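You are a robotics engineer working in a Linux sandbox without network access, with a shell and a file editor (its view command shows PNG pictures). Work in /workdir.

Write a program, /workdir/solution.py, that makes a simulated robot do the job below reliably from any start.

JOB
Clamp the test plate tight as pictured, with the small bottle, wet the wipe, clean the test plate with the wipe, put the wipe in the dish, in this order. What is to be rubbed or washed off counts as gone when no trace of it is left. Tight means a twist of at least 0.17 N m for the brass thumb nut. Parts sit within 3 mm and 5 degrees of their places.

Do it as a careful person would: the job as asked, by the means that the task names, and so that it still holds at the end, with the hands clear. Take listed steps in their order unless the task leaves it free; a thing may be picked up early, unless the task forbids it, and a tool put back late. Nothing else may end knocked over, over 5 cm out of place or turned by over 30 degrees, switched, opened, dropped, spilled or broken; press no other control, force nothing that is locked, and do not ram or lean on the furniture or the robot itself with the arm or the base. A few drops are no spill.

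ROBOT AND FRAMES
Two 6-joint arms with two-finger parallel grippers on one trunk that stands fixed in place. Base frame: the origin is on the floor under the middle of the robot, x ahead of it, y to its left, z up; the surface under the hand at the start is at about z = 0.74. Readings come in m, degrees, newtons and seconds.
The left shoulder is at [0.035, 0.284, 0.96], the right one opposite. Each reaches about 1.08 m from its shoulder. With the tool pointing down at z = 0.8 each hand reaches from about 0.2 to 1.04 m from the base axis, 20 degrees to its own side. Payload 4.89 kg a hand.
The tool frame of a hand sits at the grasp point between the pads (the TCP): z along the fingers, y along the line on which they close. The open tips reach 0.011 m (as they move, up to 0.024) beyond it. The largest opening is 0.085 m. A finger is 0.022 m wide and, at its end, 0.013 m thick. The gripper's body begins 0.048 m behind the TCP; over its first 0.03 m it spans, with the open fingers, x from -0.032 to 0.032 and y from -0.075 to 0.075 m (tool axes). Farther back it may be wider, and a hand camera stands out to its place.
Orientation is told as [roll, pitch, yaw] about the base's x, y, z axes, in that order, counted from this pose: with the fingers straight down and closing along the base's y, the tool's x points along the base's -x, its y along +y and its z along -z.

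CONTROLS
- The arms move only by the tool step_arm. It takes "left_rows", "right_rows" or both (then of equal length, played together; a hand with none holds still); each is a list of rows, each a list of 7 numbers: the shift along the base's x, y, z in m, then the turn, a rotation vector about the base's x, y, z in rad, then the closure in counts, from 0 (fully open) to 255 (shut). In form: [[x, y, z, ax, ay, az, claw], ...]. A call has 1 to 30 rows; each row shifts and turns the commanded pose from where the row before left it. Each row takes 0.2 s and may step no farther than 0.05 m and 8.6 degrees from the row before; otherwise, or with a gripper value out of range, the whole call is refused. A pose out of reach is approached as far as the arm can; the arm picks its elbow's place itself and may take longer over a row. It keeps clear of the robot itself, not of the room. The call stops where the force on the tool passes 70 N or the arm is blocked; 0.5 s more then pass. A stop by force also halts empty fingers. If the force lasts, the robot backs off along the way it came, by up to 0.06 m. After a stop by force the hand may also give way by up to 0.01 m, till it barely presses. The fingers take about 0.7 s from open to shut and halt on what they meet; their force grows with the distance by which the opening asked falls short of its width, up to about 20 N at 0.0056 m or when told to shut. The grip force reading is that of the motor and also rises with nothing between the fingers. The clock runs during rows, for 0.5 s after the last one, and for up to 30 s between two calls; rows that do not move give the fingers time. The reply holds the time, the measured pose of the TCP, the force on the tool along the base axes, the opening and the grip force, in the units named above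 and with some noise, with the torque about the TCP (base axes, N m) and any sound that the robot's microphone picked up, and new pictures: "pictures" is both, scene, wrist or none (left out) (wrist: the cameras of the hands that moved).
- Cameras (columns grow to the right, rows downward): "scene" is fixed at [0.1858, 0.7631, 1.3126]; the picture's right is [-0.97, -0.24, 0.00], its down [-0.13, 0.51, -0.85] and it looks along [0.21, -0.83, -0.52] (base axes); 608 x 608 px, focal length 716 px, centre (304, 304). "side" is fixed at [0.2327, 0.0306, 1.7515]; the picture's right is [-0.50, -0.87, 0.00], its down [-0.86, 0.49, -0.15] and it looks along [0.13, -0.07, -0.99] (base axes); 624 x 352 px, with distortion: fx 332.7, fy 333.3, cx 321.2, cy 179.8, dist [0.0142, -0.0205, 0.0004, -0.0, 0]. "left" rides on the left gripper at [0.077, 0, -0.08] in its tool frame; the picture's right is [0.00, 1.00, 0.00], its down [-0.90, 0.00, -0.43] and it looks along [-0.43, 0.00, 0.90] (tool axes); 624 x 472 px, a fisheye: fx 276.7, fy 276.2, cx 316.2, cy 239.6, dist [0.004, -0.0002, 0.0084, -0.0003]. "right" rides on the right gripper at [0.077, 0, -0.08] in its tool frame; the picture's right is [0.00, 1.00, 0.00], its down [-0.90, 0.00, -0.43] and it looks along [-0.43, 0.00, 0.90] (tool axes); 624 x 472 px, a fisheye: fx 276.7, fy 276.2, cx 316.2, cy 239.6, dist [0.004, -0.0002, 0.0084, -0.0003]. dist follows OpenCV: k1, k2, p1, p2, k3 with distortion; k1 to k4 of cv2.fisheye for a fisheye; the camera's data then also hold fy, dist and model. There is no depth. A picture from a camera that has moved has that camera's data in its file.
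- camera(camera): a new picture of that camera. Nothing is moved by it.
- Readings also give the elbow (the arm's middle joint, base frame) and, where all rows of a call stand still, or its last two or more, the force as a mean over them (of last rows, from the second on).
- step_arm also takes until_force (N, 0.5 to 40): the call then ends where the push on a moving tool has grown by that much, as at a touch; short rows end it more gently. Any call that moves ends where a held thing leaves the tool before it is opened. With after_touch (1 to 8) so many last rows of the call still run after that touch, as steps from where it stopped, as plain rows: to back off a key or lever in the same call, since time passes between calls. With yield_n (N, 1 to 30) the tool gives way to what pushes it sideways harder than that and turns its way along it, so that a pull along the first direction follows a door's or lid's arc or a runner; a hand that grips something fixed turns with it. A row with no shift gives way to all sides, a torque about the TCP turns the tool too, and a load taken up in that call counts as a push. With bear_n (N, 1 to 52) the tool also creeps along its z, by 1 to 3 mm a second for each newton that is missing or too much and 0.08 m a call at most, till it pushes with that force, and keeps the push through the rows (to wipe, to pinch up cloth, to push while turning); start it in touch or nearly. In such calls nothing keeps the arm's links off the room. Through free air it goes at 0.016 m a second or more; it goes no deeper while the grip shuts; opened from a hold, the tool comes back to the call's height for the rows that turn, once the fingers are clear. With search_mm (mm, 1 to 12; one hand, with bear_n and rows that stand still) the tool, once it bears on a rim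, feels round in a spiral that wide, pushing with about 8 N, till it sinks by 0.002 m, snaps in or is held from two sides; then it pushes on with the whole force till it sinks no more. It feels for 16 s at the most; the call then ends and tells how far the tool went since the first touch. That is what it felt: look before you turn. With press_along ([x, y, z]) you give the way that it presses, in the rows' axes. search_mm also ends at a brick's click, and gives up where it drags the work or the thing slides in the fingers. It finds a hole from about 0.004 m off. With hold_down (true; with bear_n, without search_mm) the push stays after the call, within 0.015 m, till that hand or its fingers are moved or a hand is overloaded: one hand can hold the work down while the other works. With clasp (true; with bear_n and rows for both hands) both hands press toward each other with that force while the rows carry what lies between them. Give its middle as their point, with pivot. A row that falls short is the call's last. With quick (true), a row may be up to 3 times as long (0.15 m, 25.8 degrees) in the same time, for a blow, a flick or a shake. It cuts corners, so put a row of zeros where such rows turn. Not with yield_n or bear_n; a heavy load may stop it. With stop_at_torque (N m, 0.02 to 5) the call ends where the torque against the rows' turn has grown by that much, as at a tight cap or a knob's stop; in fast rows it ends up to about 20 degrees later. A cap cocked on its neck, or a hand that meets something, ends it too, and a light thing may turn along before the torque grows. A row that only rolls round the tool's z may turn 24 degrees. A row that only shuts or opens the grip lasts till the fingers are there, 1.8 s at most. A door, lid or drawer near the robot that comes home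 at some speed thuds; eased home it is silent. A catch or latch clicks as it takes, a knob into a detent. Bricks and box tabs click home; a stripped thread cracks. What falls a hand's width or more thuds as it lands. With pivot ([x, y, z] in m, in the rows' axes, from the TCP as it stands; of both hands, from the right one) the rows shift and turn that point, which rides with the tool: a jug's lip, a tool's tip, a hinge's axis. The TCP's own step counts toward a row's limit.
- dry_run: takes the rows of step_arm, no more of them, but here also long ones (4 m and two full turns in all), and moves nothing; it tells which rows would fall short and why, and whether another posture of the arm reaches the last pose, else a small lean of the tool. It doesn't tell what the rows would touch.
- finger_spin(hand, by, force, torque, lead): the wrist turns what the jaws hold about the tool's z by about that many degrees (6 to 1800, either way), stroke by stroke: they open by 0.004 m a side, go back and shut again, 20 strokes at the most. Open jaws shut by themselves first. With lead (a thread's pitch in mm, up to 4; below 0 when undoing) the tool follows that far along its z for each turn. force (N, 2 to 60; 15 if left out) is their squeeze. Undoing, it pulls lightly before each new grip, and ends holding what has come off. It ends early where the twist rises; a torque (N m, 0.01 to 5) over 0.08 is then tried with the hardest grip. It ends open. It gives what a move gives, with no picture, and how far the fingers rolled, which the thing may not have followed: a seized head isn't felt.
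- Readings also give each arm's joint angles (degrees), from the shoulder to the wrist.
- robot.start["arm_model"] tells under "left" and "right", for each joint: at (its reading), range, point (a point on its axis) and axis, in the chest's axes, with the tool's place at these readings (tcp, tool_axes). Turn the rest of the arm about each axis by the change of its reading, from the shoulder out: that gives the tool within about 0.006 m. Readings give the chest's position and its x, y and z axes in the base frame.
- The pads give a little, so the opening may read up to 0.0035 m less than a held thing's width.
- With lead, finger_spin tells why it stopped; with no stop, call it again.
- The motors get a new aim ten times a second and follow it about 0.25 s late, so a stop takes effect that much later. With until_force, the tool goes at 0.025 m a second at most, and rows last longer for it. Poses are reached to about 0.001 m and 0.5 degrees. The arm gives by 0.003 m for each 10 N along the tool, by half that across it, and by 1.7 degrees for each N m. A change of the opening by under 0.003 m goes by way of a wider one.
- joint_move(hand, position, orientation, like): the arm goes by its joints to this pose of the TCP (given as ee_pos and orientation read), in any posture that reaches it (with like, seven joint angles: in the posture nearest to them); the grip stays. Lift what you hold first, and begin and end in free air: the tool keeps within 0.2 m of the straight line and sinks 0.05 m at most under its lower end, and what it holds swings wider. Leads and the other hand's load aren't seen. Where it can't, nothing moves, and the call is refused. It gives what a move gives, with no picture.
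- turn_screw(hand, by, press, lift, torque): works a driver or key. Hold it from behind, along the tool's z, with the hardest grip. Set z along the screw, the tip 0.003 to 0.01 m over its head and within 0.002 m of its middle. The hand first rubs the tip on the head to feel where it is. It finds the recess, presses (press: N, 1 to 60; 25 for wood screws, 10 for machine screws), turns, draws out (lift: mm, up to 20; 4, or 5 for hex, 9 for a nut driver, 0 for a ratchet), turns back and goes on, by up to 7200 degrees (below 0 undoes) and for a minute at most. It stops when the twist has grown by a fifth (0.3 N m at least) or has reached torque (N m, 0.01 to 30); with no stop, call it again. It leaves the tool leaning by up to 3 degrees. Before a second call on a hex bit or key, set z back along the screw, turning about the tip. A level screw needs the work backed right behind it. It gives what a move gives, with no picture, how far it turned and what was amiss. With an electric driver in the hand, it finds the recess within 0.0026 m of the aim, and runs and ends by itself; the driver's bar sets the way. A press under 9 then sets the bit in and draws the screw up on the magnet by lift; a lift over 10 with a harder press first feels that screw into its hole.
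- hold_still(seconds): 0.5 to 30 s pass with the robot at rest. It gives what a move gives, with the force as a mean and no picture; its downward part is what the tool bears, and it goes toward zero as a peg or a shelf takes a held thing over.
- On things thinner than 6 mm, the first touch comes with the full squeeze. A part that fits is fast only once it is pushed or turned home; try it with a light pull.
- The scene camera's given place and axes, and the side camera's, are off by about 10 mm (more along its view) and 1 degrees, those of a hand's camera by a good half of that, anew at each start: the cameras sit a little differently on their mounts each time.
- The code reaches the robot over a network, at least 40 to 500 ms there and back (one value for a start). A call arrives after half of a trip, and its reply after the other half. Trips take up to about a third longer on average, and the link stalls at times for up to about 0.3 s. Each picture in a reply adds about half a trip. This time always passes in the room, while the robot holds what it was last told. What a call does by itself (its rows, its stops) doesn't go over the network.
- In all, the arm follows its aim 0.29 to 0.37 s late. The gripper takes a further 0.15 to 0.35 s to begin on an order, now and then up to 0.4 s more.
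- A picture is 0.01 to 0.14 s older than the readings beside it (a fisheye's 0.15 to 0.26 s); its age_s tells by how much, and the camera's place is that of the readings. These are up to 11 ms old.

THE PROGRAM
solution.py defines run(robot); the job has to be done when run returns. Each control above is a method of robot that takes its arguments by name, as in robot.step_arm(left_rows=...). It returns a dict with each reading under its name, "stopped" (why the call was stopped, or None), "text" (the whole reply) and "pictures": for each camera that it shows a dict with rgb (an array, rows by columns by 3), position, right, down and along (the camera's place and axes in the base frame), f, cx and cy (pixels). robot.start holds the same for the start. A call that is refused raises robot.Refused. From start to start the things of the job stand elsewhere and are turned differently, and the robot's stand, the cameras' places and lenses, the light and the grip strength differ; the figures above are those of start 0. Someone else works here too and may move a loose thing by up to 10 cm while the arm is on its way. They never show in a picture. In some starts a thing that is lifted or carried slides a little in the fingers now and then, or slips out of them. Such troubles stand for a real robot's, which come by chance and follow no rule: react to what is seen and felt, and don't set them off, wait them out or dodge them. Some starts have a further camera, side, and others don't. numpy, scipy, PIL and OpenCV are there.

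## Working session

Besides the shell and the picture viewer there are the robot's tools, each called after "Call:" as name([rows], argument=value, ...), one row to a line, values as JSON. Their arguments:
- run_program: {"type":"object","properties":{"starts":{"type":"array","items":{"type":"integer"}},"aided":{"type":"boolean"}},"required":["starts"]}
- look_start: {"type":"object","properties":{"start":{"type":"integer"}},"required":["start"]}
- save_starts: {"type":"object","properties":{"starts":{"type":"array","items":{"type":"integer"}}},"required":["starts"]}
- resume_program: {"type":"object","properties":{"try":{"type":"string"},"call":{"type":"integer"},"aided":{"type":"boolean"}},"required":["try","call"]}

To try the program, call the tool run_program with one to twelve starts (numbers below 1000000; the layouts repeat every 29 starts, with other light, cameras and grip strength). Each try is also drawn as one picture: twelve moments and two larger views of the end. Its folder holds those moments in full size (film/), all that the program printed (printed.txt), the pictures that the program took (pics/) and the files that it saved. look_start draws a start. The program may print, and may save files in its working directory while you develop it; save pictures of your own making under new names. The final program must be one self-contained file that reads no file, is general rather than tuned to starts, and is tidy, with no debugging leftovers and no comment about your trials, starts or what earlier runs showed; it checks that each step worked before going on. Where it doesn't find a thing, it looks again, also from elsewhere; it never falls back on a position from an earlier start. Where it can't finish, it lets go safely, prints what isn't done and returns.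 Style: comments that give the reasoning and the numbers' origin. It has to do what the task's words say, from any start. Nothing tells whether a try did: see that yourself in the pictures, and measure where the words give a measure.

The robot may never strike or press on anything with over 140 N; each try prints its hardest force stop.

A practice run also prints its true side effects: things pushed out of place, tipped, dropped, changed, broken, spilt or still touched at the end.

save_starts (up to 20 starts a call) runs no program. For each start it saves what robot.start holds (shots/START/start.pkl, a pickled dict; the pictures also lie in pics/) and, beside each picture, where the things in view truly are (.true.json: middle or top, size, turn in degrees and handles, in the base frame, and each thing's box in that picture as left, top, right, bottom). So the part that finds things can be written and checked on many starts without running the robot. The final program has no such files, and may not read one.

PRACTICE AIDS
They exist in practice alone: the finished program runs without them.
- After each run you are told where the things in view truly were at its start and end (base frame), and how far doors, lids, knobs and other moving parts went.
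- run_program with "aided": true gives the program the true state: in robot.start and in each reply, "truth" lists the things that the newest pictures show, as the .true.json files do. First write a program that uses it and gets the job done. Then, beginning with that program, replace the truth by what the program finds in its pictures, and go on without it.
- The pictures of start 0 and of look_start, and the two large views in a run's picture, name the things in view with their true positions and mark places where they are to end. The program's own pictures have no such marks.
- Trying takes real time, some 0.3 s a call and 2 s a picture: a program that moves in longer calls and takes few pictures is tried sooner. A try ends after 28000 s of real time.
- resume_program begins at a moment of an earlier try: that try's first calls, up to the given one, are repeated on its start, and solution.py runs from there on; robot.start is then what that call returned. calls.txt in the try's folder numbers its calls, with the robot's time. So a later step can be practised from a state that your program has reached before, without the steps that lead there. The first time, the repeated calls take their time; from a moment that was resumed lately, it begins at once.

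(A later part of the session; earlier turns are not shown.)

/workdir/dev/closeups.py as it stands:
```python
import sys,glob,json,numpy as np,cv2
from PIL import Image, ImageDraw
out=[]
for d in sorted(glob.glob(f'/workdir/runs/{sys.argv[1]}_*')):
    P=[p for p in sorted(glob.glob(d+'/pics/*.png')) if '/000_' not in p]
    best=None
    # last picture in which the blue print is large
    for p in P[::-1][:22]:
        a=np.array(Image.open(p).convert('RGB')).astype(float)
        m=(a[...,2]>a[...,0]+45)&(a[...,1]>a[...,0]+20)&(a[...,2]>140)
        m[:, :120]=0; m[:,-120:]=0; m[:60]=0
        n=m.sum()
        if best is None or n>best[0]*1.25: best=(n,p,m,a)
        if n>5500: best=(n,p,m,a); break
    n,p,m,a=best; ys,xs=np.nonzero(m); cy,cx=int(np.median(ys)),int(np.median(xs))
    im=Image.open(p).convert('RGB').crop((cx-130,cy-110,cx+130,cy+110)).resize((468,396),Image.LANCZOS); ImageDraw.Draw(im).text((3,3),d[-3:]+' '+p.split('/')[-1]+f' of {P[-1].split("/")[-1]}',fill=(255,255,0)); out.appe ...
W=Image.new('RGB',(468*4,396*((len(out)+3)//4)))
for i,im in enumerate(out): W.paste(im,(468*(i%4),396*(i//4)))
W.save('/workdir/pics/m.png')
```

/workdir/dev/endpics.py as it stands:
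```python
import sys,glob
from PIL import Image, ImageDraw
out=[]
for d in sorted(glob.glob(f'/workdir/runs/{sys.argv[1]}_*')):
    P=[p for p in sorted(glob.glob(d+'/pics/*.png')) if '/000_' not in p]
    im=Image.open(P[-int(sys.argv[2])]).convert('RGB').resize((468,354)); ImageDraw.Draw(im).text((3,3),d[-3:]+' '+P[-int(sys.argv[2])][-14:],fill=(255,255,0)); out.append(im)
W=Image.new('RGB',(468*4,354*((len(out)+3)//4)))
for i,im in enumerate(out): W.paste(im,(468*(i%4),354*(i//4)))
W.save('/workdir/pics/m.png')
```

```bash
cd /workdir && cat src/h.py | head -c 29500
```

```text
# ---------------------------------------------------------------- the job

# Where the wipe is laid on the plate: midway between the bars, at the end that has no smear.
WIPE_REST = (-0.005, 0.098)


class Job(Pouring, Righting):
    """The steps of the job.  Each looks first at what is already done, so it can be tried again."""

    def __init__(self, robot):
        super().__init__(robot)
        self.lookouts, self.spots, self.patch, self.rubs = [], None, None, 0

    # ----- the plate and the bars

    def wedge(self):
        """How far the plate reaches under the base, and a frame on that part whose x points the way out."""
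        u, v = np.mgrid[-0.1:0.101:0.002, -0.075:0.076:0.002]
        sheet, ways = place(self.plate.frame, np.stack([u, v, 0 * u], -1).reshape(-1, 3)), []
        for yaw, length, width in ((0, 0.1, 0.135), (90, 0.135, 0.1), (180, 0.1, 0.135), (270, 0.135, 0.1)):
            x, y, z = local(self.on_base(0, 0, 0, yaw), sheet).T
            under = (abs(y) < width + 0.001) & (x < length + 0.001) & (z < BASE_TOP / 2)
            if not under.any():
                return 0, None
            ways.append((length + 0.001 - x[under].min(), self.on_base(0, 0, 0, yaw) @ frame(length, y[under].mean())))
        return min(ways, key=lambda way: way[0])

    def free_plate(self):
        """A plate that is wedged under the base can't be lifted, and its lip slips out of a pull.

        Under fingertips that press on it and draw outward it creeps, about 1 mm in each call.
        """
        plate, deepest = self.plate, np.inf
        while True:
            depth, out = self.wedge()
            print(f"DBG wedge {depth:.4f}")
            if depth <= 0:
                return
            if depth > deepest:
                raise Trouble("the plate doesn't come out from under the base")
            deepest, options = depth - 0.001, []
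            around = self.blocks(plate) + plate.blocks()[1:]
            for x, y, yaw in itertools.product(np.arange(0.025, 0.16, 0.01), np.arange(-0.08, 0.09, 0.01), (0, 180)):
                leg = [pose_of(out @ frame(x + more, y, tip_depth(0), yaw)) for more in (0, 0.04)]
                if np.all(abs(local(plate.frame, [pose[:3] for pose in leg])[:, :2]) < (0.087, 0.062)):
                    if self.room_at(leg, gripper_balls(0), around) > 0.004:
                        # In line with the wedged part, lest the plate turn, and far out, where it lies highest.
                        options += [(20 * abs(y) - 3 * x + hand.arm.strain(leg[0]), hand, [leg], None)
                                    for hand in self.hands]
            legs, _ = self.choose(options)
            if legs is None:
                raise Trouble("no place to draw the plate out by")
            hand, way = self.hand, [*out[:3, 0], 0, 0, 0]
            self.travel(raised(legs[0][0], 0.012), claw=255)
            hand.lower(0.02, force=4, pace=0.002)
            # The first 9 mm take up the arm's give; the rest keeps the fingertips just sliding.
            for pace in [0.0003] + [0.0001] * min(10, int(depth / 0.001) + 2):
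                hand.play([np.multiply(way, pace)] * 30, bear_n=50, hold_down=True)
            print("DBG drag", hand.reply[hand.side + "_ft_force"], hand.pose.round(4))
            hand.lift(0.04, pace=0.01)
            # Partly out of sight, the plate matches poorly.
            self.check(plate, self.look_down(plate.frame, 0.17, [hand]), 0.05, least=0)

    def mount(self, thing, grips, seats, anchor, entry, depth, enough, opening=None):
        """Put a part on one of its seats (poses on the base), unless it is there; gives that seat's frame."""
        def endings(grip):
            return [(0, [pose_of(self.on_base(*seat) @ grip)], seat) for seat in seats]

        self.set_right(thing)
        seat = self.on_base(*seats[0])
        if apart(thing.frame, seat) > 0.002 or abs(wrap(yaw_of(thing.frame) - yaw_of(seat), thing.period)) > 2:
            # Close to a shoulder, only a hand that leans keeps its arm off the robot; that is the last resort.
            leaners = [(3 + abs(pitch) / 30, leaning(grip, pitch), width)
                       for cost, grip, width in grips if cost == 0 for pitch in (-35, -25, -15, 15, 25, 35)]
            grip, release, _, chosen = self.plan(thing, grips + leaners, endings)
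            self.pick(thing, grip, release)
            seat = self.on_base(*chosen)
            self.thread(seat, anchor, entry - chosen[2], depth, enough)
            self.let_go(seat, opening)
        return seat

    def confirm(self, thing, seat):
        """See from above that a part lies on its seat."""
        self.check(thing, self.look_down(seat, 0.13), 0.002)
        if abs(wrap(yaw_of(thing.frame) - yaw_of(seat), thing.period)) > 2:
            raise Trouble(f"the {thing.name} lies askew")

    def mount_plate(self):
        """The plate goes on first, holes over the studs and lip to the back; it is carried by the lip."""
        self.locate(self.plate)
        self.free_plate()
        grips = [(15 * abs(x), frame(x, 0.075, 0.0275, yaw), SHEET) for x in (0, -0.02, 0.02) for yaw in (0, 180)]
        seat = self.mount(self.plate, grips, [(0, 0, BASE_TOP, -90)], (0, STUD_X, 0), STUD_TOP, 0.023, 0.012)
        self.confirm(self.plate, seat)

    def press_home(self, bar, seat, force):
        """Press on a bar's middle, feel that it lies on the plate, and see that it is in its place."""
        if self.press(seat @ frame(z=bar.size[2]), force) > 0.0025:
            bar.lose(seat)
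            raise Trouble(f"the {bar.name} doesn't go down")
        self.confirm(bar, seat)

    def mount_head_bar(self):
        """A finger lands on the plate's lip when the bar is 9 mm down the studs; it is pushed the rest."""
        grips = [(15 * abs(x), frame(x, 0, 0.0295, yaw), 0.022)
                 for x in (0, -0.015, 0.015, -0.035, 0.035) for yaw in (0, 180)]
        seats = [(STUD_X, 0, PLATE_TOP, yaw) for yaw in (90, -90)]
        seat = self.mount(self.head_bar, grips, seats, (0, 0, 0), STUD_TOP, 0.012, 0.005, 0.029)
        self.press_home(self.head_bar, seat, 8)

    def mount_tail_bar(self):
        """Held 20 mm off its middle, so that the camera sees the near end; then pressed till it clicks."""
        grips = [(40 * abs(x + 0.02), frame(yaw=yaw) @ frame(x, 0, 0.028), 0.018)
                 for x in (-0.02, -0.05, 0.02) for yaw in (0, 180)]
        seats = [(PIN_X, 0, PLATE_TOP, yaw) for yaw in (90, -90)]
        seat = self.mount(self.tail_bar, grips, seats, (0, 0, 0), PIN_TOP, 0.013, 0.006, 0.028)
        # The catches take at about 6 N.
        for force in (20, 35):
            self.press_home(self.tail_bar, seat, force)
            if any("snap" in hand.sounds for hand in self.hands):
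                break
        else:
            print("Not sure: the red bar is down, but no click was heard.")
        for hand in self.hands:
            hand.sounds = ""

    def keep_tail_bar(self):
        """The red bar pops when it comes off its catches; then it is put on anew."""
        if any("pop" in hand.sounds for hand in self.hands):
            self.look_at(self.tail_bar, 0.2)
            self.mount_tail_bar()

    # ----- the nuts

    def spins(self, stud, height):
        """The ways to stand over a stud, each with the half turn that finger_spin sweeps."""
        poses = [pose_of(stud @ frame(z=height, yaw=yaw)) for yaw in range(-180, 180, 15)]
        return [(0, [pose, pose + [0, 0, 0, 8, 0], pose - [0, 0, 0, 190, 0]], None) for pose in poses]

    def start_nut(self, nut, y):
        """Set a nut on a stud's tip and keep hold of it; gives the yaw at which spinning begins."""
        # Held by its upper 9 mm, so that the fingertips later pass over the plate's lip.
        grips = [(0, frame(z=0.03, yaw=yaw), 0.025) for yaw in range(-180, 180, 15)]
        spins = self.spins(self.on_base(STUD_X, y, NUT_SEAT), 0.036)
        grip, opening, leg, _ = self.plan(nut, grips, lambda grip: spins)
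        self.pick(nut, grip, opening)
        seat = frame(*self.on_base(STUD_X, y, NUT_SEAT)[:3, 3], leg[0][3] + yaw_of(self.hand.hold))
        # The thread may catch at the first touch, so a nut that rests on the tip is not lifted again.
        self.thread(seat, (0, 0, 0), STUD_TOP - NUT_SEAT, 0.003, -0.002)
        nut.frame, self.hand.load = seat @ frame(z=STUD_TOP - NUT_SEAT - 0.001), None
        return leg[0][3]

    def see_nut(self, nut, stud, view):
        """Measure how high a nut stands on this stud; its frame becomes None if it isn't there."""
        F, quality = fit(nut.edges, stud @ frame(z=0.0035), [view], [0.0003, 0.0003, 0.005], 0.006)
        print(f"DBG nut q={quality:.2f} {(local(stud, F[:3, 3]) * 1e3).round(2)}")
        nut.frame = F if quality > 0.6 else None

    def over_nut(self, nut, stud, yaw):
        """Come over a nut on its stud, measure how high it stands, and go down round it."""
        hand = self.hand
        self.travel(np.r_[stud[:2, 3], stud[2, 3] + 0.055, yaw, 0], claw=claw_for(0.037), look=True)
        self.see_nut(nut, stud, self.last_view())
        if nut.frame is None:
            nut.lose(stud)
            raise Trouble("the nut is not on its stud")
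        height = nut.frame[2, 3] - stud[2, 3]
        hand.move(at_height(hand.pose, stud[2, 3] + max(height + 0.028, 0.033)), pace=0.008)
        return height

    def fasten(self, y):
        """Set a nut on a stud and turn it till it is tight."""
        stud = self.on_base(STUD_X, y, NUT_SEAT)
        # One that has slipped out of the fingers may have stayed on the stud.
        for nut in self.nuts:
            if nut.hint is not None and apart(nut.hint, stud) < 0.02:
                self.see_nut(nut, stud, self.look_down(stud, 0.08))
        for nut in self.nuts:
            self.set_right(nut)
        nut = min((nut for nut in self.nuts if apart(nut.frame, self.on_base(STUD_X, -y)) > 0.003),
                  key=lambda nut: apart(nut.frame, stud) * (1 + 4 * self.whim * self.dice.random()))
        if apart(nut.frame, self.on_base(STUD_X, y)) > 0.003:
            yaw = self.start_nut(nut, y)
        else:
            legs, _ = self.choose([(0, hand, [leg], None) for hand in self.hands
                                   for _, leg, _ in self.spins(self.on_base(STUD_X, y, NUT_SEAT), 0.036)
                                   if self.room_at(leg, gripper_balls(0.037), self.tall_blocks()[1:]) > 0.003])
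            if legs is None:
                raise Trouble("no way to turn the nut")
            yaw = legs[0][0][3]
            self.over_nut(nut, self.on_base(STUD_X, y, NUT_SEAT), yaw)
        hand, stud = self.hand, self.on_base(STUD_X, y, NUT_SEAT)
        for turn in (720, 1080, 1080, 720, 720):
            # An M6 thread has a pitch of 1 mm.  0.22 N m leaves a margin over the 0.17 asked for,
            # and even a weak grip gives that much before the pads slide on the knurl.
            before = nut.frame[2, 3] - stud[2, 3]
            hand.note(self.robot.finger_spin(hand=hand.side, by=turn, lead=1.0, force=25, torque=0.22))
            hand.forget_aim()
            hand.claw, hand.release, tight = claw_for(0.037), None, "torque asked" in (hand.reply["stopped"] or "")
            print("DBG spin", hand.reply["stopped"], hand.reply.get("fingers rolled"), hand.reply.get("strokes"), hand.pose.round(4), hand.grip)
            height = self.over_nut(nut, stud, yaw)
            # It has 7.4 mm to run down, and the camera tells its height to about 2 mm.
            if tight and height < 0.003:
                hand.lift(0.04)
                return
            if height > max(0.003, before - 0.0005):
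                break
        raise Trouble("the nut doesn't run down")

    # ----- the wipe

    def post_lookouts(self):
        """Keep top views of the work place from two poses, with bare table where the flat wipe lies."""
        x, y = np.mgrid[-0.11:0.32:0.002, -0.29:0.25:0.002]
        self.spots, self.lookouts = place(self.base.frame, np.stack([x, y, 0 * x + 0.018], -1)), []
        places = [self.wipe.frame[:2, 3], self.on_base(*WIPE_REST)[:2, 3], self.dish.frame[:2, 3]]
        for middle, height in ((np.mean(places, 0), 0.33), (np.mean(places[1:], 0), 0.27)):
            ground, _ = self.look_down(frame(*middle, TABLE), height, [self.hand]).colours(self.spots)
            ground[np.all(abs(local(self.wipe.frame, self.spots)[..., :2]) < 0.052, -1)] = 1
            self.lookouts.append((self.hand, self.hand.pose, ground))

    def see_wipe(self):
        """Once pinched, the wipe has no edges to fit; it is then found as a change in a lookout's view."""
        wipe = self.wipe
        if wipe in self.things:
            return self.locate(wipe)
        near = (wipe.hint if wipe.frame is None else wipe.frame)[:3, 3]
        for hand, pose, ground in self.lookouts:
            self.use(hand)
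            self.travel(pose, claw=0, look=True)
            view = self.last_view()
            rgb, seen = view.colours(self.spots)
            patches = cloth_patches(rgb, ground, seen)
            DBG_save(rgb, ground, seen, patches)
            if patches:
                patch = min(patches, key=lambda p: np.linalg.norm(self.spots[p].mean(0) - near) - 1e-4 * p.sum())
                elsewhere = ~ndimage.binary_dilation(patch, iterations=12)
                ground[elsewhere], self.patch = rgb[elsewhere], self.spots[patch]
                if np.any(abs(local(self.base.frame, self.patch.mean(0))[:2]) > self.base.size[:2] / 2):
                    # Off the base it lies 14 mm under the spots, farther along the camera's rays.
                    rays = self.patch - view.camera[:3, 3]
                    self.patch = self.patch - 0.014 * rays / rays[:, 2:]
                wipe.frame = frame(*self.patch.mean(0)[:2], TABLE, yaw_of(self.base.frame))
                print("DBG wipe", local(self.base.frame, wipe.frame[:3, 3]).round(4), [int(p.sum() * 0.04) for p in patches])
                return
        raise Trouble("the wipe is not to be seen")

    def wipe_grips(self):
        """Grips on the pinched wipe: across its waist, and as low as what lies under it allows."""
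        grips, (slab, *upright) = [], self.blocks(self.plate) + self.plate.blocks()[1:]
        for yaw, x, spare in itertools.product(range(10, 360, 20), (0, -0.018, 0.018), (0.008, 0)):
            u, v, _ = local(self.wipe.frame @ frame(yaw=yaw), self.patch).T
            if (abs(u - x) < 0.014).sum() > 50:
                low, high = np.percentile(v[abs(u - x) < 0.014], (1, 99))
                width, grip = np.clip(high - low + spare, 0.03, 0.073), frame(yaw=yaw) @ frame(x, (low + high) / 2)
                closing = np.concatenate([carried(self.wipe.frame @ grip @ frame(z=tip_depth(o)), gripper_balls(o))
                                          for o in np.linspace(0, width + 0.012, 5)])
                levels = (z for z in (0, PLATE_TOP) if gap(closing + [0, 0, z, 0], [slab]) > -0.002
                          and gap(closing + [0, 0, z, 0], upright) > 0.003)
                # A fingertip that lands on the cloth slides over it, so the wipe has to fit in.
                cost = 20 * (high - low + abs(x)) + 3 * (high - low > 0.072) - 50 * spare
                grips += [(cost + 100 * z, grip @ frame(z=z + tip_depth(width + 0.012)), width)
                          for z in itertools.islice(levels, 1)]
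        return grips

    def take_wipe(self, goal, aligned=False):
        """Gather the wipe from its edges and lift it, with a grip that also fits at the goal frame.

        It doesn't fold up, so only the last 4 mm of the pads hold it.  That bears a straight
        move, but it works loose as the hand turns; so the hand keeps its yaw all the way.  If
        aligned, that had best be the goal's.
        """
        wipe, flat, blocks = self.wipe, self.wipe in self.things, self.blocks(self.wipe, self.bottle)

        def endings(grip):
            pick = pose_of(wipe.frame @ grip)
            put = np.r_[goal[:3, 3] + [0, 0, 0.024], pick[3:]]
            cost = 2 * cramped(self.room_at([raised(put, 0.012)], gripper_balls(0.045), blocks))
            cost += aligned * abs(wrap(pick[3] - yaw_of(goal), 180)) / 45
            return [(cost, [at_height(pick, HIGH), at_height(put, HIGH), put], None)]

        grips = [(0, frame(z=tip_depth(0.085) + 0.001, yaw=yaw), 0.079) for yaw in range(0, 360, 90)]
        grip, opening, _, _ = self.plan(wipe, grips if flat else self.wipe_grips(), endings)
        hand = self.hand
        if flat:
            self.post_lookouts()
            self.approach(wipe, grip, opening)
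            self.things.remove(wipe)
        self.travel(raised(pose_of(wipe.frame @ grip), 0.016), claw=claw_for(opening))
        hand.lower(0.025, force=2)
        print("DBG tips", round((hand.frame[2, 3] - tip_depth(hand.opening) - TABLE) * 1e3, 1), round((hand.frame[2, 3] - (wipe.frame @ grip)[2, 3]) * 1e3, 1))
        if hand.frame[2, 3] > (wipe.frame @ grip)[2, 3] + 0.007:
            raise Trouble("the fingers met something beside the wipe")
        hand.gather(0.022 if flat else 0.019)
        print("DBG gathered", hand.opening, hand.grip)
        wipe.frame = frame(*place(hand.frame, [0, 0, -tip_depth(0)]), yaw_of(hand.frame))
        hand.take(wipe)
        hand.lift(0.02, pace=0.008)
        print("DBG pinch", hand.opening, hand.grip)
        # The gathered cloth pushes back with 2 to 6 N; empty fingers read under 0.6.
        if hand.grip < 0.8:
            hand.open()
            raise Trouble("the fingers have missed the wipe")

    def drop_wipe(self, goal, onto=None):
        """Lower the fingertips to the ground at the goal frame and let the wipe go; onto is checked first."""
        hand = self.hand
        self.travel(np.r_[goal[:3, 3] + [0, 0, 0.055], hand.pose[3:]], pace=0.02, look=bool(onto))
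        if onto:
            self.check(onto, self.last_view())
        hand.lower(0.04, force=2)
        hand.lift(0.0015)
        self.wipe.frame = goal
        hand.open(0.05)
        # An arched wipe stays sprung between the fingers till they are wider than it is, and
        # for that there is room only above the bars and the dish's rim.
        hand.lift(0.017, pace=0.008)
        hand.open(0.085)
        hand.lift(0.03, pace=0.01)

    def between_bars(self):
        x, y, _ = local(self.base.frame, self.wipe.frame[:3, 3])
        return self.wipe not in self.things and abs(x - WIPE_REST[0]) < 0.024 and abs(y) < 0.12

    def smear(self):
        """How much darker than the plate round it the darkest part of the smear is, as a logarithm.

        In the blue channel the print all but vanishes.  The light is fitted to a rim round the smear.
        """
        view = self.look_down(self.on_base(0, -0.01, PLATE_TOP), 0.14)
        u, v = np.mgrid[-0.038:0.066:0.001, -0.034:0.035:0.001]
        spots = place(self.on_base(0, 0, PLATE_TOP, -90), np.stack([u, v, 0 * u], -1))
        rgb, seen = view.colours(spots)
        # The wipe and its shadow are left out.
        seen &= spatial.KDTree(self.patch[:, :2]).query(spots[..., :2])[0] > 0.015
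        shade = np.log(ndimage.gaussian_filter(rgb[..., 2], 2) + 0.01)
        terms, rim = np.stack([u ** 0, u, v, u * u, u * v, v * v], -1), (abs(u - 0.01) > 0.043) | (abs(v) > 0.029)
        if seen[~rim].mean() < 0.8:
            return np.inf
        dark = np.zeros_like(shade)
        for _ in range(3):
            plain = rim & seen & (dark < 0.08)
            dark = terms @ np.linalg.lstsq(terms[plain], shade[plain], rcond=None)[0] - shade
        print("DBG smear", np.percentile(dark[seen & ~rim], [50, 90, 99]).round(3), seen.mean())
        return np.percentile(dark[seen & ~rim], 99)

    def slide_wipe(self, ground, start, strokes, force):
        """Press the shut fingertips on the wipe and take it along.

        The start and the strokes, each a list of spots, are given as x and y in the ground frame.
        """
        spots = [start, *itertools.chain(*strokes)]
        ways = [[pose_of(ground @ frame(*spot, tip_depth(0), yaw)) for spot in spots] for yaw in (90, -90)]
        legs, _ = self.choose([(hand.arm.strain(leg[0]), hand, [leg], None) for leg in ways for hand in self.hands
                               if self.room_at(leg, gripper_balls(0), self.tall_blocks()[1:]) > 0.003])
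        if legs is None:
            raise Trouble("no way to slide the wipe")
        hand = self.hand
        self.travel(raised(legs[0][0], 0.03), claw=255)
        hand.lower(0.035, force=2, pace=0.002)
        for stroke in strokes:
            way = [np.r_[place(ground, [*spot, 0])[:2], hand.pose[2:]] for spot in stroke]
            hand.play([np.zeros(6)] * 2 + hand.steps(way, 0.014, 5), bear_n=force)
        hand.lift(0.04, pace=0.01)
        self.wipe.frame = ground @ frame(*spots[-1])

    def nudge_wipe(self, hollow):
        """Slide a wipe that leans on a bar or a wall to the middle of the hollow, if enough of it lies there."""
        offset, room = local(hollow, self.wipe.frame[:3, 3])[:2], np.array([0.028, 0.024])
        start = np.clip(offset, -room, room)
        if self.wipe in self.things or np.hypot(*(offset - start)) > 0.025:
            return False
        self.slide_wipe(hollow, start, [[np.clip(start - offset, -room, room)]], 3)
        return True

    def rub(self):
        """Push the wipe to and fro over the plate; held between the fingers, it wouldn't touch it."""
        # The smear is 0.045 m wide and the fingertips cover 0.026 m, hence three lanes.
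        lanes = [[(x, 0.06), (x, -0.066), (x, 0.06)] for x in (0.011, -0.002, -0.015)]
        start = local(self.base.frame, self.wipe.frame[:3, 3])[:2]
        self.slide_wipe(self.on_base(0, 0, PLATE_TOP), start, [*lanes[:2], lanes[2] + [WIPE_REST]], 8)

    def lay_wipe(self):
        """Lay the wipe on the plate with its waist along the bars, which leaves room to take it again."""
        goal = self.on_base(*WIPE_REST, PLATE_TOP)
        y = np.clip(local(self.base.frame, self.wipe.frame[:3, 3])[1], -0.09, WIPE_REST[1])
        if not self.nudge_wipe(self.on_base(WIPE_REST[0], y, PLATE_TOP)):
            self.take_wipe(goal, aligned=True)
            self.drop_wipe(goal)
        self.see_wipe()
        if not self.between_bars():
            raise Trouble("the wipe is not on the plate")

    def clean_plate(self):
        """Rub till no smear is seen, and once more for what is too faint to see."""
        self.see_wipe()
        clean = 0
        while clean < 2:
            if self.rubs == 6:
                print("Not sure: a trace of the smear may be left.")
                return
            if not self.between_bars():
                self.lay_wipe()
            self.rub()
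            self.rubs += 1
            self.see_wipe()
            # The smear reads about 0.35, the clean plate 0.03 to 0.07.
            clean = clean + 1 if self.smear() < 0.1 else 0

    def in_dish(self):
        self.look_at(self.dish, 0.2)
        self.see_wipe()
        return np.all(abs(local(self.dish.frame, self.wipe.frame[:3, 3])[:2]) < (0.022, 0.018))

    def stow_wipe(self):
        """Lay the wipe in the middle of the dish."""
        if not self.in_dish():
            if not self.nudge_wipe(self.dish.frame):
                self.take_wipe(self.dish.frame)
                self.drop_wipe(self.dish.frame, onto=self.dish)
            if not self.in_dish():
                raise Trouble("the wipe is not in the dish")

    # ----- seeing it through

    def persist(self, step, attempts=10):
        """Do a step; after a trouble clear up, look anew and try another way.  Tells whether it got done."""
        for attempt in range(attempts):
            self.whim = min(0.25 * attempt, 1.25)
            try:
                if attempt:
                    self.recover()
                step()
                return True
            except Exception as trouble:  # whatever it is, the hand must not be left holding something
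                print("Trouble:", trouble)
        return False


def run(robot):
    """The order of clamping is that of the leaflet: plate, silver bar, nuts tight, red bar till it clicks."""
    job = Job(robot)
    steps = {"find the things": job.get_acquainted,
             "put the plate on the studs": job.mount_plate,
             "put the silver bar on": job.mount_head_bar,
             "tighten the left nut": lambda: job.fasten(STUD_Y),
             "tighten the right nut": lambda: job.fasten(-STUD_Y),
             "click the red bar on": job.mount_tail_bar,
             "wet the wipe": job.wet_wipe,
             "clean the plate": job.clean_plate,
             "put the wipe in the dish": job.stow_wipe,
             "see that the red bar still holds": job.keep_tail_bar}
    left = list(itertools.dropwhile(lambda name: job.persist(steps[name]), steps))
    job.persist(job.recover)
    if not job.persist(job.return_bottle):
        left.append("put the bottle back")
    job.persist(job.park)
    print("Not done: " + "; ".join(left) if left else "Done.")
```

```bash
cd /workdir && cat dev/ed.py && cat dev/final.py && sed -n 1,60p dev/r12.py
```

```text
def sub(f,a,b):
    f=f'/workdir/src/{f}.py' if len(f)==1 else f
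    s=open(f).read(); assert s.count(a)==1,(f,a,s.count(a)); open(f,'w').write(s.replace(a,b))
def between(f,a,b,new):
    f=f'/workdir/src/{f}.py' if len(f)==1 else f
    s=open(f).read(); assert s.count(a)==1,(f,a,s.count(a)); i=s.index(a); j=s.index(b,i) if b else len(s); open(f,'w').write(s[:i]+new+s[j:])
import glob,re
s=''.join(open(p).read() for p in sorted(glob.glob('/workdir/src/[a-h].py')))
L=[l for l in s.split('\n') if 'DBG' not in l]
s='\n'.join(L).replace('touched = hand.lower','hand.lower')
open('/workdir/solution.py','w').write(s)
compile(s,'solution.py','exec')
print(len(L),'lines; long ones:')
for i,l in enumerate(s.split('\n')):
    if len(l)>120: print(i+1,len(l),l.strip()[:150])
exec(open('/workdir/dev/r7.py').read().split("def one")[0])
exec('def draw'+open('/workdir/dev/r2.py').read().split('def draw')[1].split('if __name__')[0])
for d in A:
    r,P,n=load_run('/workdir/runs/'+d); twins(r); V=[getview(r,p) for p in P[:n]]
    for t in (r.bottle,r.tail_bar): r.find(t,V)
    for pert in ('as is','cool+blur+bright','bright','blur'):
        V=[pview(r,p,pert) for p in P[:n]]; bl=r.blockers(r.plate,0)
        L=likely_places(r.plate,V,(r.on_base(),(-.18,.38),(-.42,.5)),bl,.003,lambda x,y:(abs(x)<0.2)&(abs(y)<0.235))
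        print(d,pert,[('%.2f'%s,'%.2f'%r.plate.settle(F,V,bl,.0075)[1],pose_of(inv(r.base.frame)@F).round(3)[[0,1,3]].tolist()) for s,F in L])
    if d==A[0]:
        F=r.plate.settle(L[0][1],V,bl,.0075)[0]; v=getview(r,P[10]); Image.fromarray(draw(v,F,r.plate.edges,bl)).save('/workdir/pics/m.png')
```

```bash
cd /workdir && python3 dev/endpics.py 066 1; python3 dev/closeups.py 066; ls -la pics | tail -8; ls runs | tail -14
```

```text
-rw-r--r--  1 agent agent 1144616 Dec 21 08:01 leaf.png
-rw-r--r--  1 agent agent 2292495 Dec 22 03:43 m.png
-rw-r--r--  1 agent agent  343016 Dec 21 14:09 m1.png
-rw-r--r--  1 agent agent 2497890 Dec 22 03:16 m2.png
-rw-r--r--  1 agent agent 4639214 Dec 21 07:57 m_scene_0.png
-rw-r--r--  1 agent agent 4470491 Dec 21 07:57 m_scene_1.png
-rw-r--r--  1 agent agent 4492016 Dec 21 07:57 m_scene_2.png
-rw-r--r--  1 agent agent 1013694 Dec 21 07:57 m_scene_3.png
065_start510
065_start511
066_start512
066_start513
066_start514
066_start515
066_start516
066_start517
066_start518
066_start519
066_start520
066_start521
066_start522
066_start523
```

```bash
cd /workdir && cat dev/endpics.py dev/closeups.py; python3 dev/endpics.py 066 1; cp pics/m.png pics/e066.png; python3 dev/closeups.py 066; cp pics/m.png pics/c066.png; for d in runs/066_*; do echo "== $d"; cat $d/printed.txt; done
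```

```text
import sys,glob
from PIL import Image, ImageDraw
out=[]
for d in sorted(glob.glob(f'/workdir/runs/{sys.argv[1]}_*')):
    P=[p for p in sorted(glob.glob(d+'/pics/*.png')) if '/000_' not in p]
    im=Image.open(P[-int(sys.argv[2])]).convert('RGB').resize((468,354)); ImageDraw.Draw(im).text((3,3),d[-3:]+' '+P[-int(sys.argv[2])][-14:],fill=(255,255,0)); out.append(im)
W=Image.new('RGB',(468*4,354*((len(out)+3)//4)))
for i,im in enumerate(out): W.paste(im,(468*(i%4),354*(i//4)))
W.save('/workdir/pics/m.png')
import sys,glob,json,numpy as np,cv2
from PIL import Image, ImageDraw
out=[]
for d in sorted(glob.glob(f'/workdir/runs/{sys.argv[1]}_*')):
    P=[p for p in sorted(glob.glob(d+'/pics/*.png')) if '/000_' not in p]
    best=None
    # last picture in which the blue print is large
    for p in P[::-1][:22]:
        a=np.array(Image.open(p).convert('RGB')).astype(float)
        m=(a[...,2]>a[...,0]+45)&(a[...,1]>a[...,0]+20)&(a[...,2]>140)
        m[:, :120]=0; m[:,-120:]=0; m[:60]=0
        n=m.sum()
        if best is None or n>best[0]*1.25: best=(n,p,m,a)
        if n>5500: best=(n,p,m,a); break
    n,p,m,a=best; ys,xs=np.nonzero(m); cy,cx=int(np.median(ys)),int(np.median(xs))
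    im=Image.open(p).convert('RGB').crop((cx-130,cy-110,cx+130,cy+110)).resize((468,396),Image.LANCZOS); ImageDraw.Draw(im).text((3,3),d[-3:]+' '+p.split('/')[-1]+f' of {P[-1].split("/")[-1]}',fill=(255,255,0)); out.append(im)
W=Image.new('RGB',(468*4,396*((len(out)+3)//4)))
for i,im in enumerate(out): W.paste(im,(468*(i%4),396*(i//4)))
W.save('/workdir/pics/m.png')
== runs/066_start512
Done.
== runs/066_start513
Done.
== runs/066_start514
Done.
== runs/066_start515
Trouble: stopped in row 11 (left hand): the held thing left the tool; the commanded pose is now the measured one
Done.
== runs/066_start516
Trouble: the plate is not where it was
Done.
== runs/066_start517
Done.
== runs/066_start518
Done.
== runs/066_start519
Done.
== runs/066_start520
Trouble: the plate is not where it was
Done.
== runs/066_start521
Trouble: the plate is not where it was
Trouble: the plate is not where it was
Trouble: the plate is not where it was
Trouble: the plate is not where it was
Trouble: the plate is not where it was
Trouble: the plate is not where it was
Trouble: the plate is not where it was
Trouble: the plate is not where it was
Trouble: the plate is not where it was
Trouble: the plate is not where it was
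Not done: put the plate on the studs; put the silver bar on; tighten the left nut; tighten the right nut; click the red bar on; wet the wipe; clean the plate; put the wipe in the dish; see that the red bar still holds
== runs/066_start522
Trouble: stopped in row 9 (right hand): the held thing left the tool; the commanded pose is now the measured one
Done.
== runs/066_start523
Done.
```

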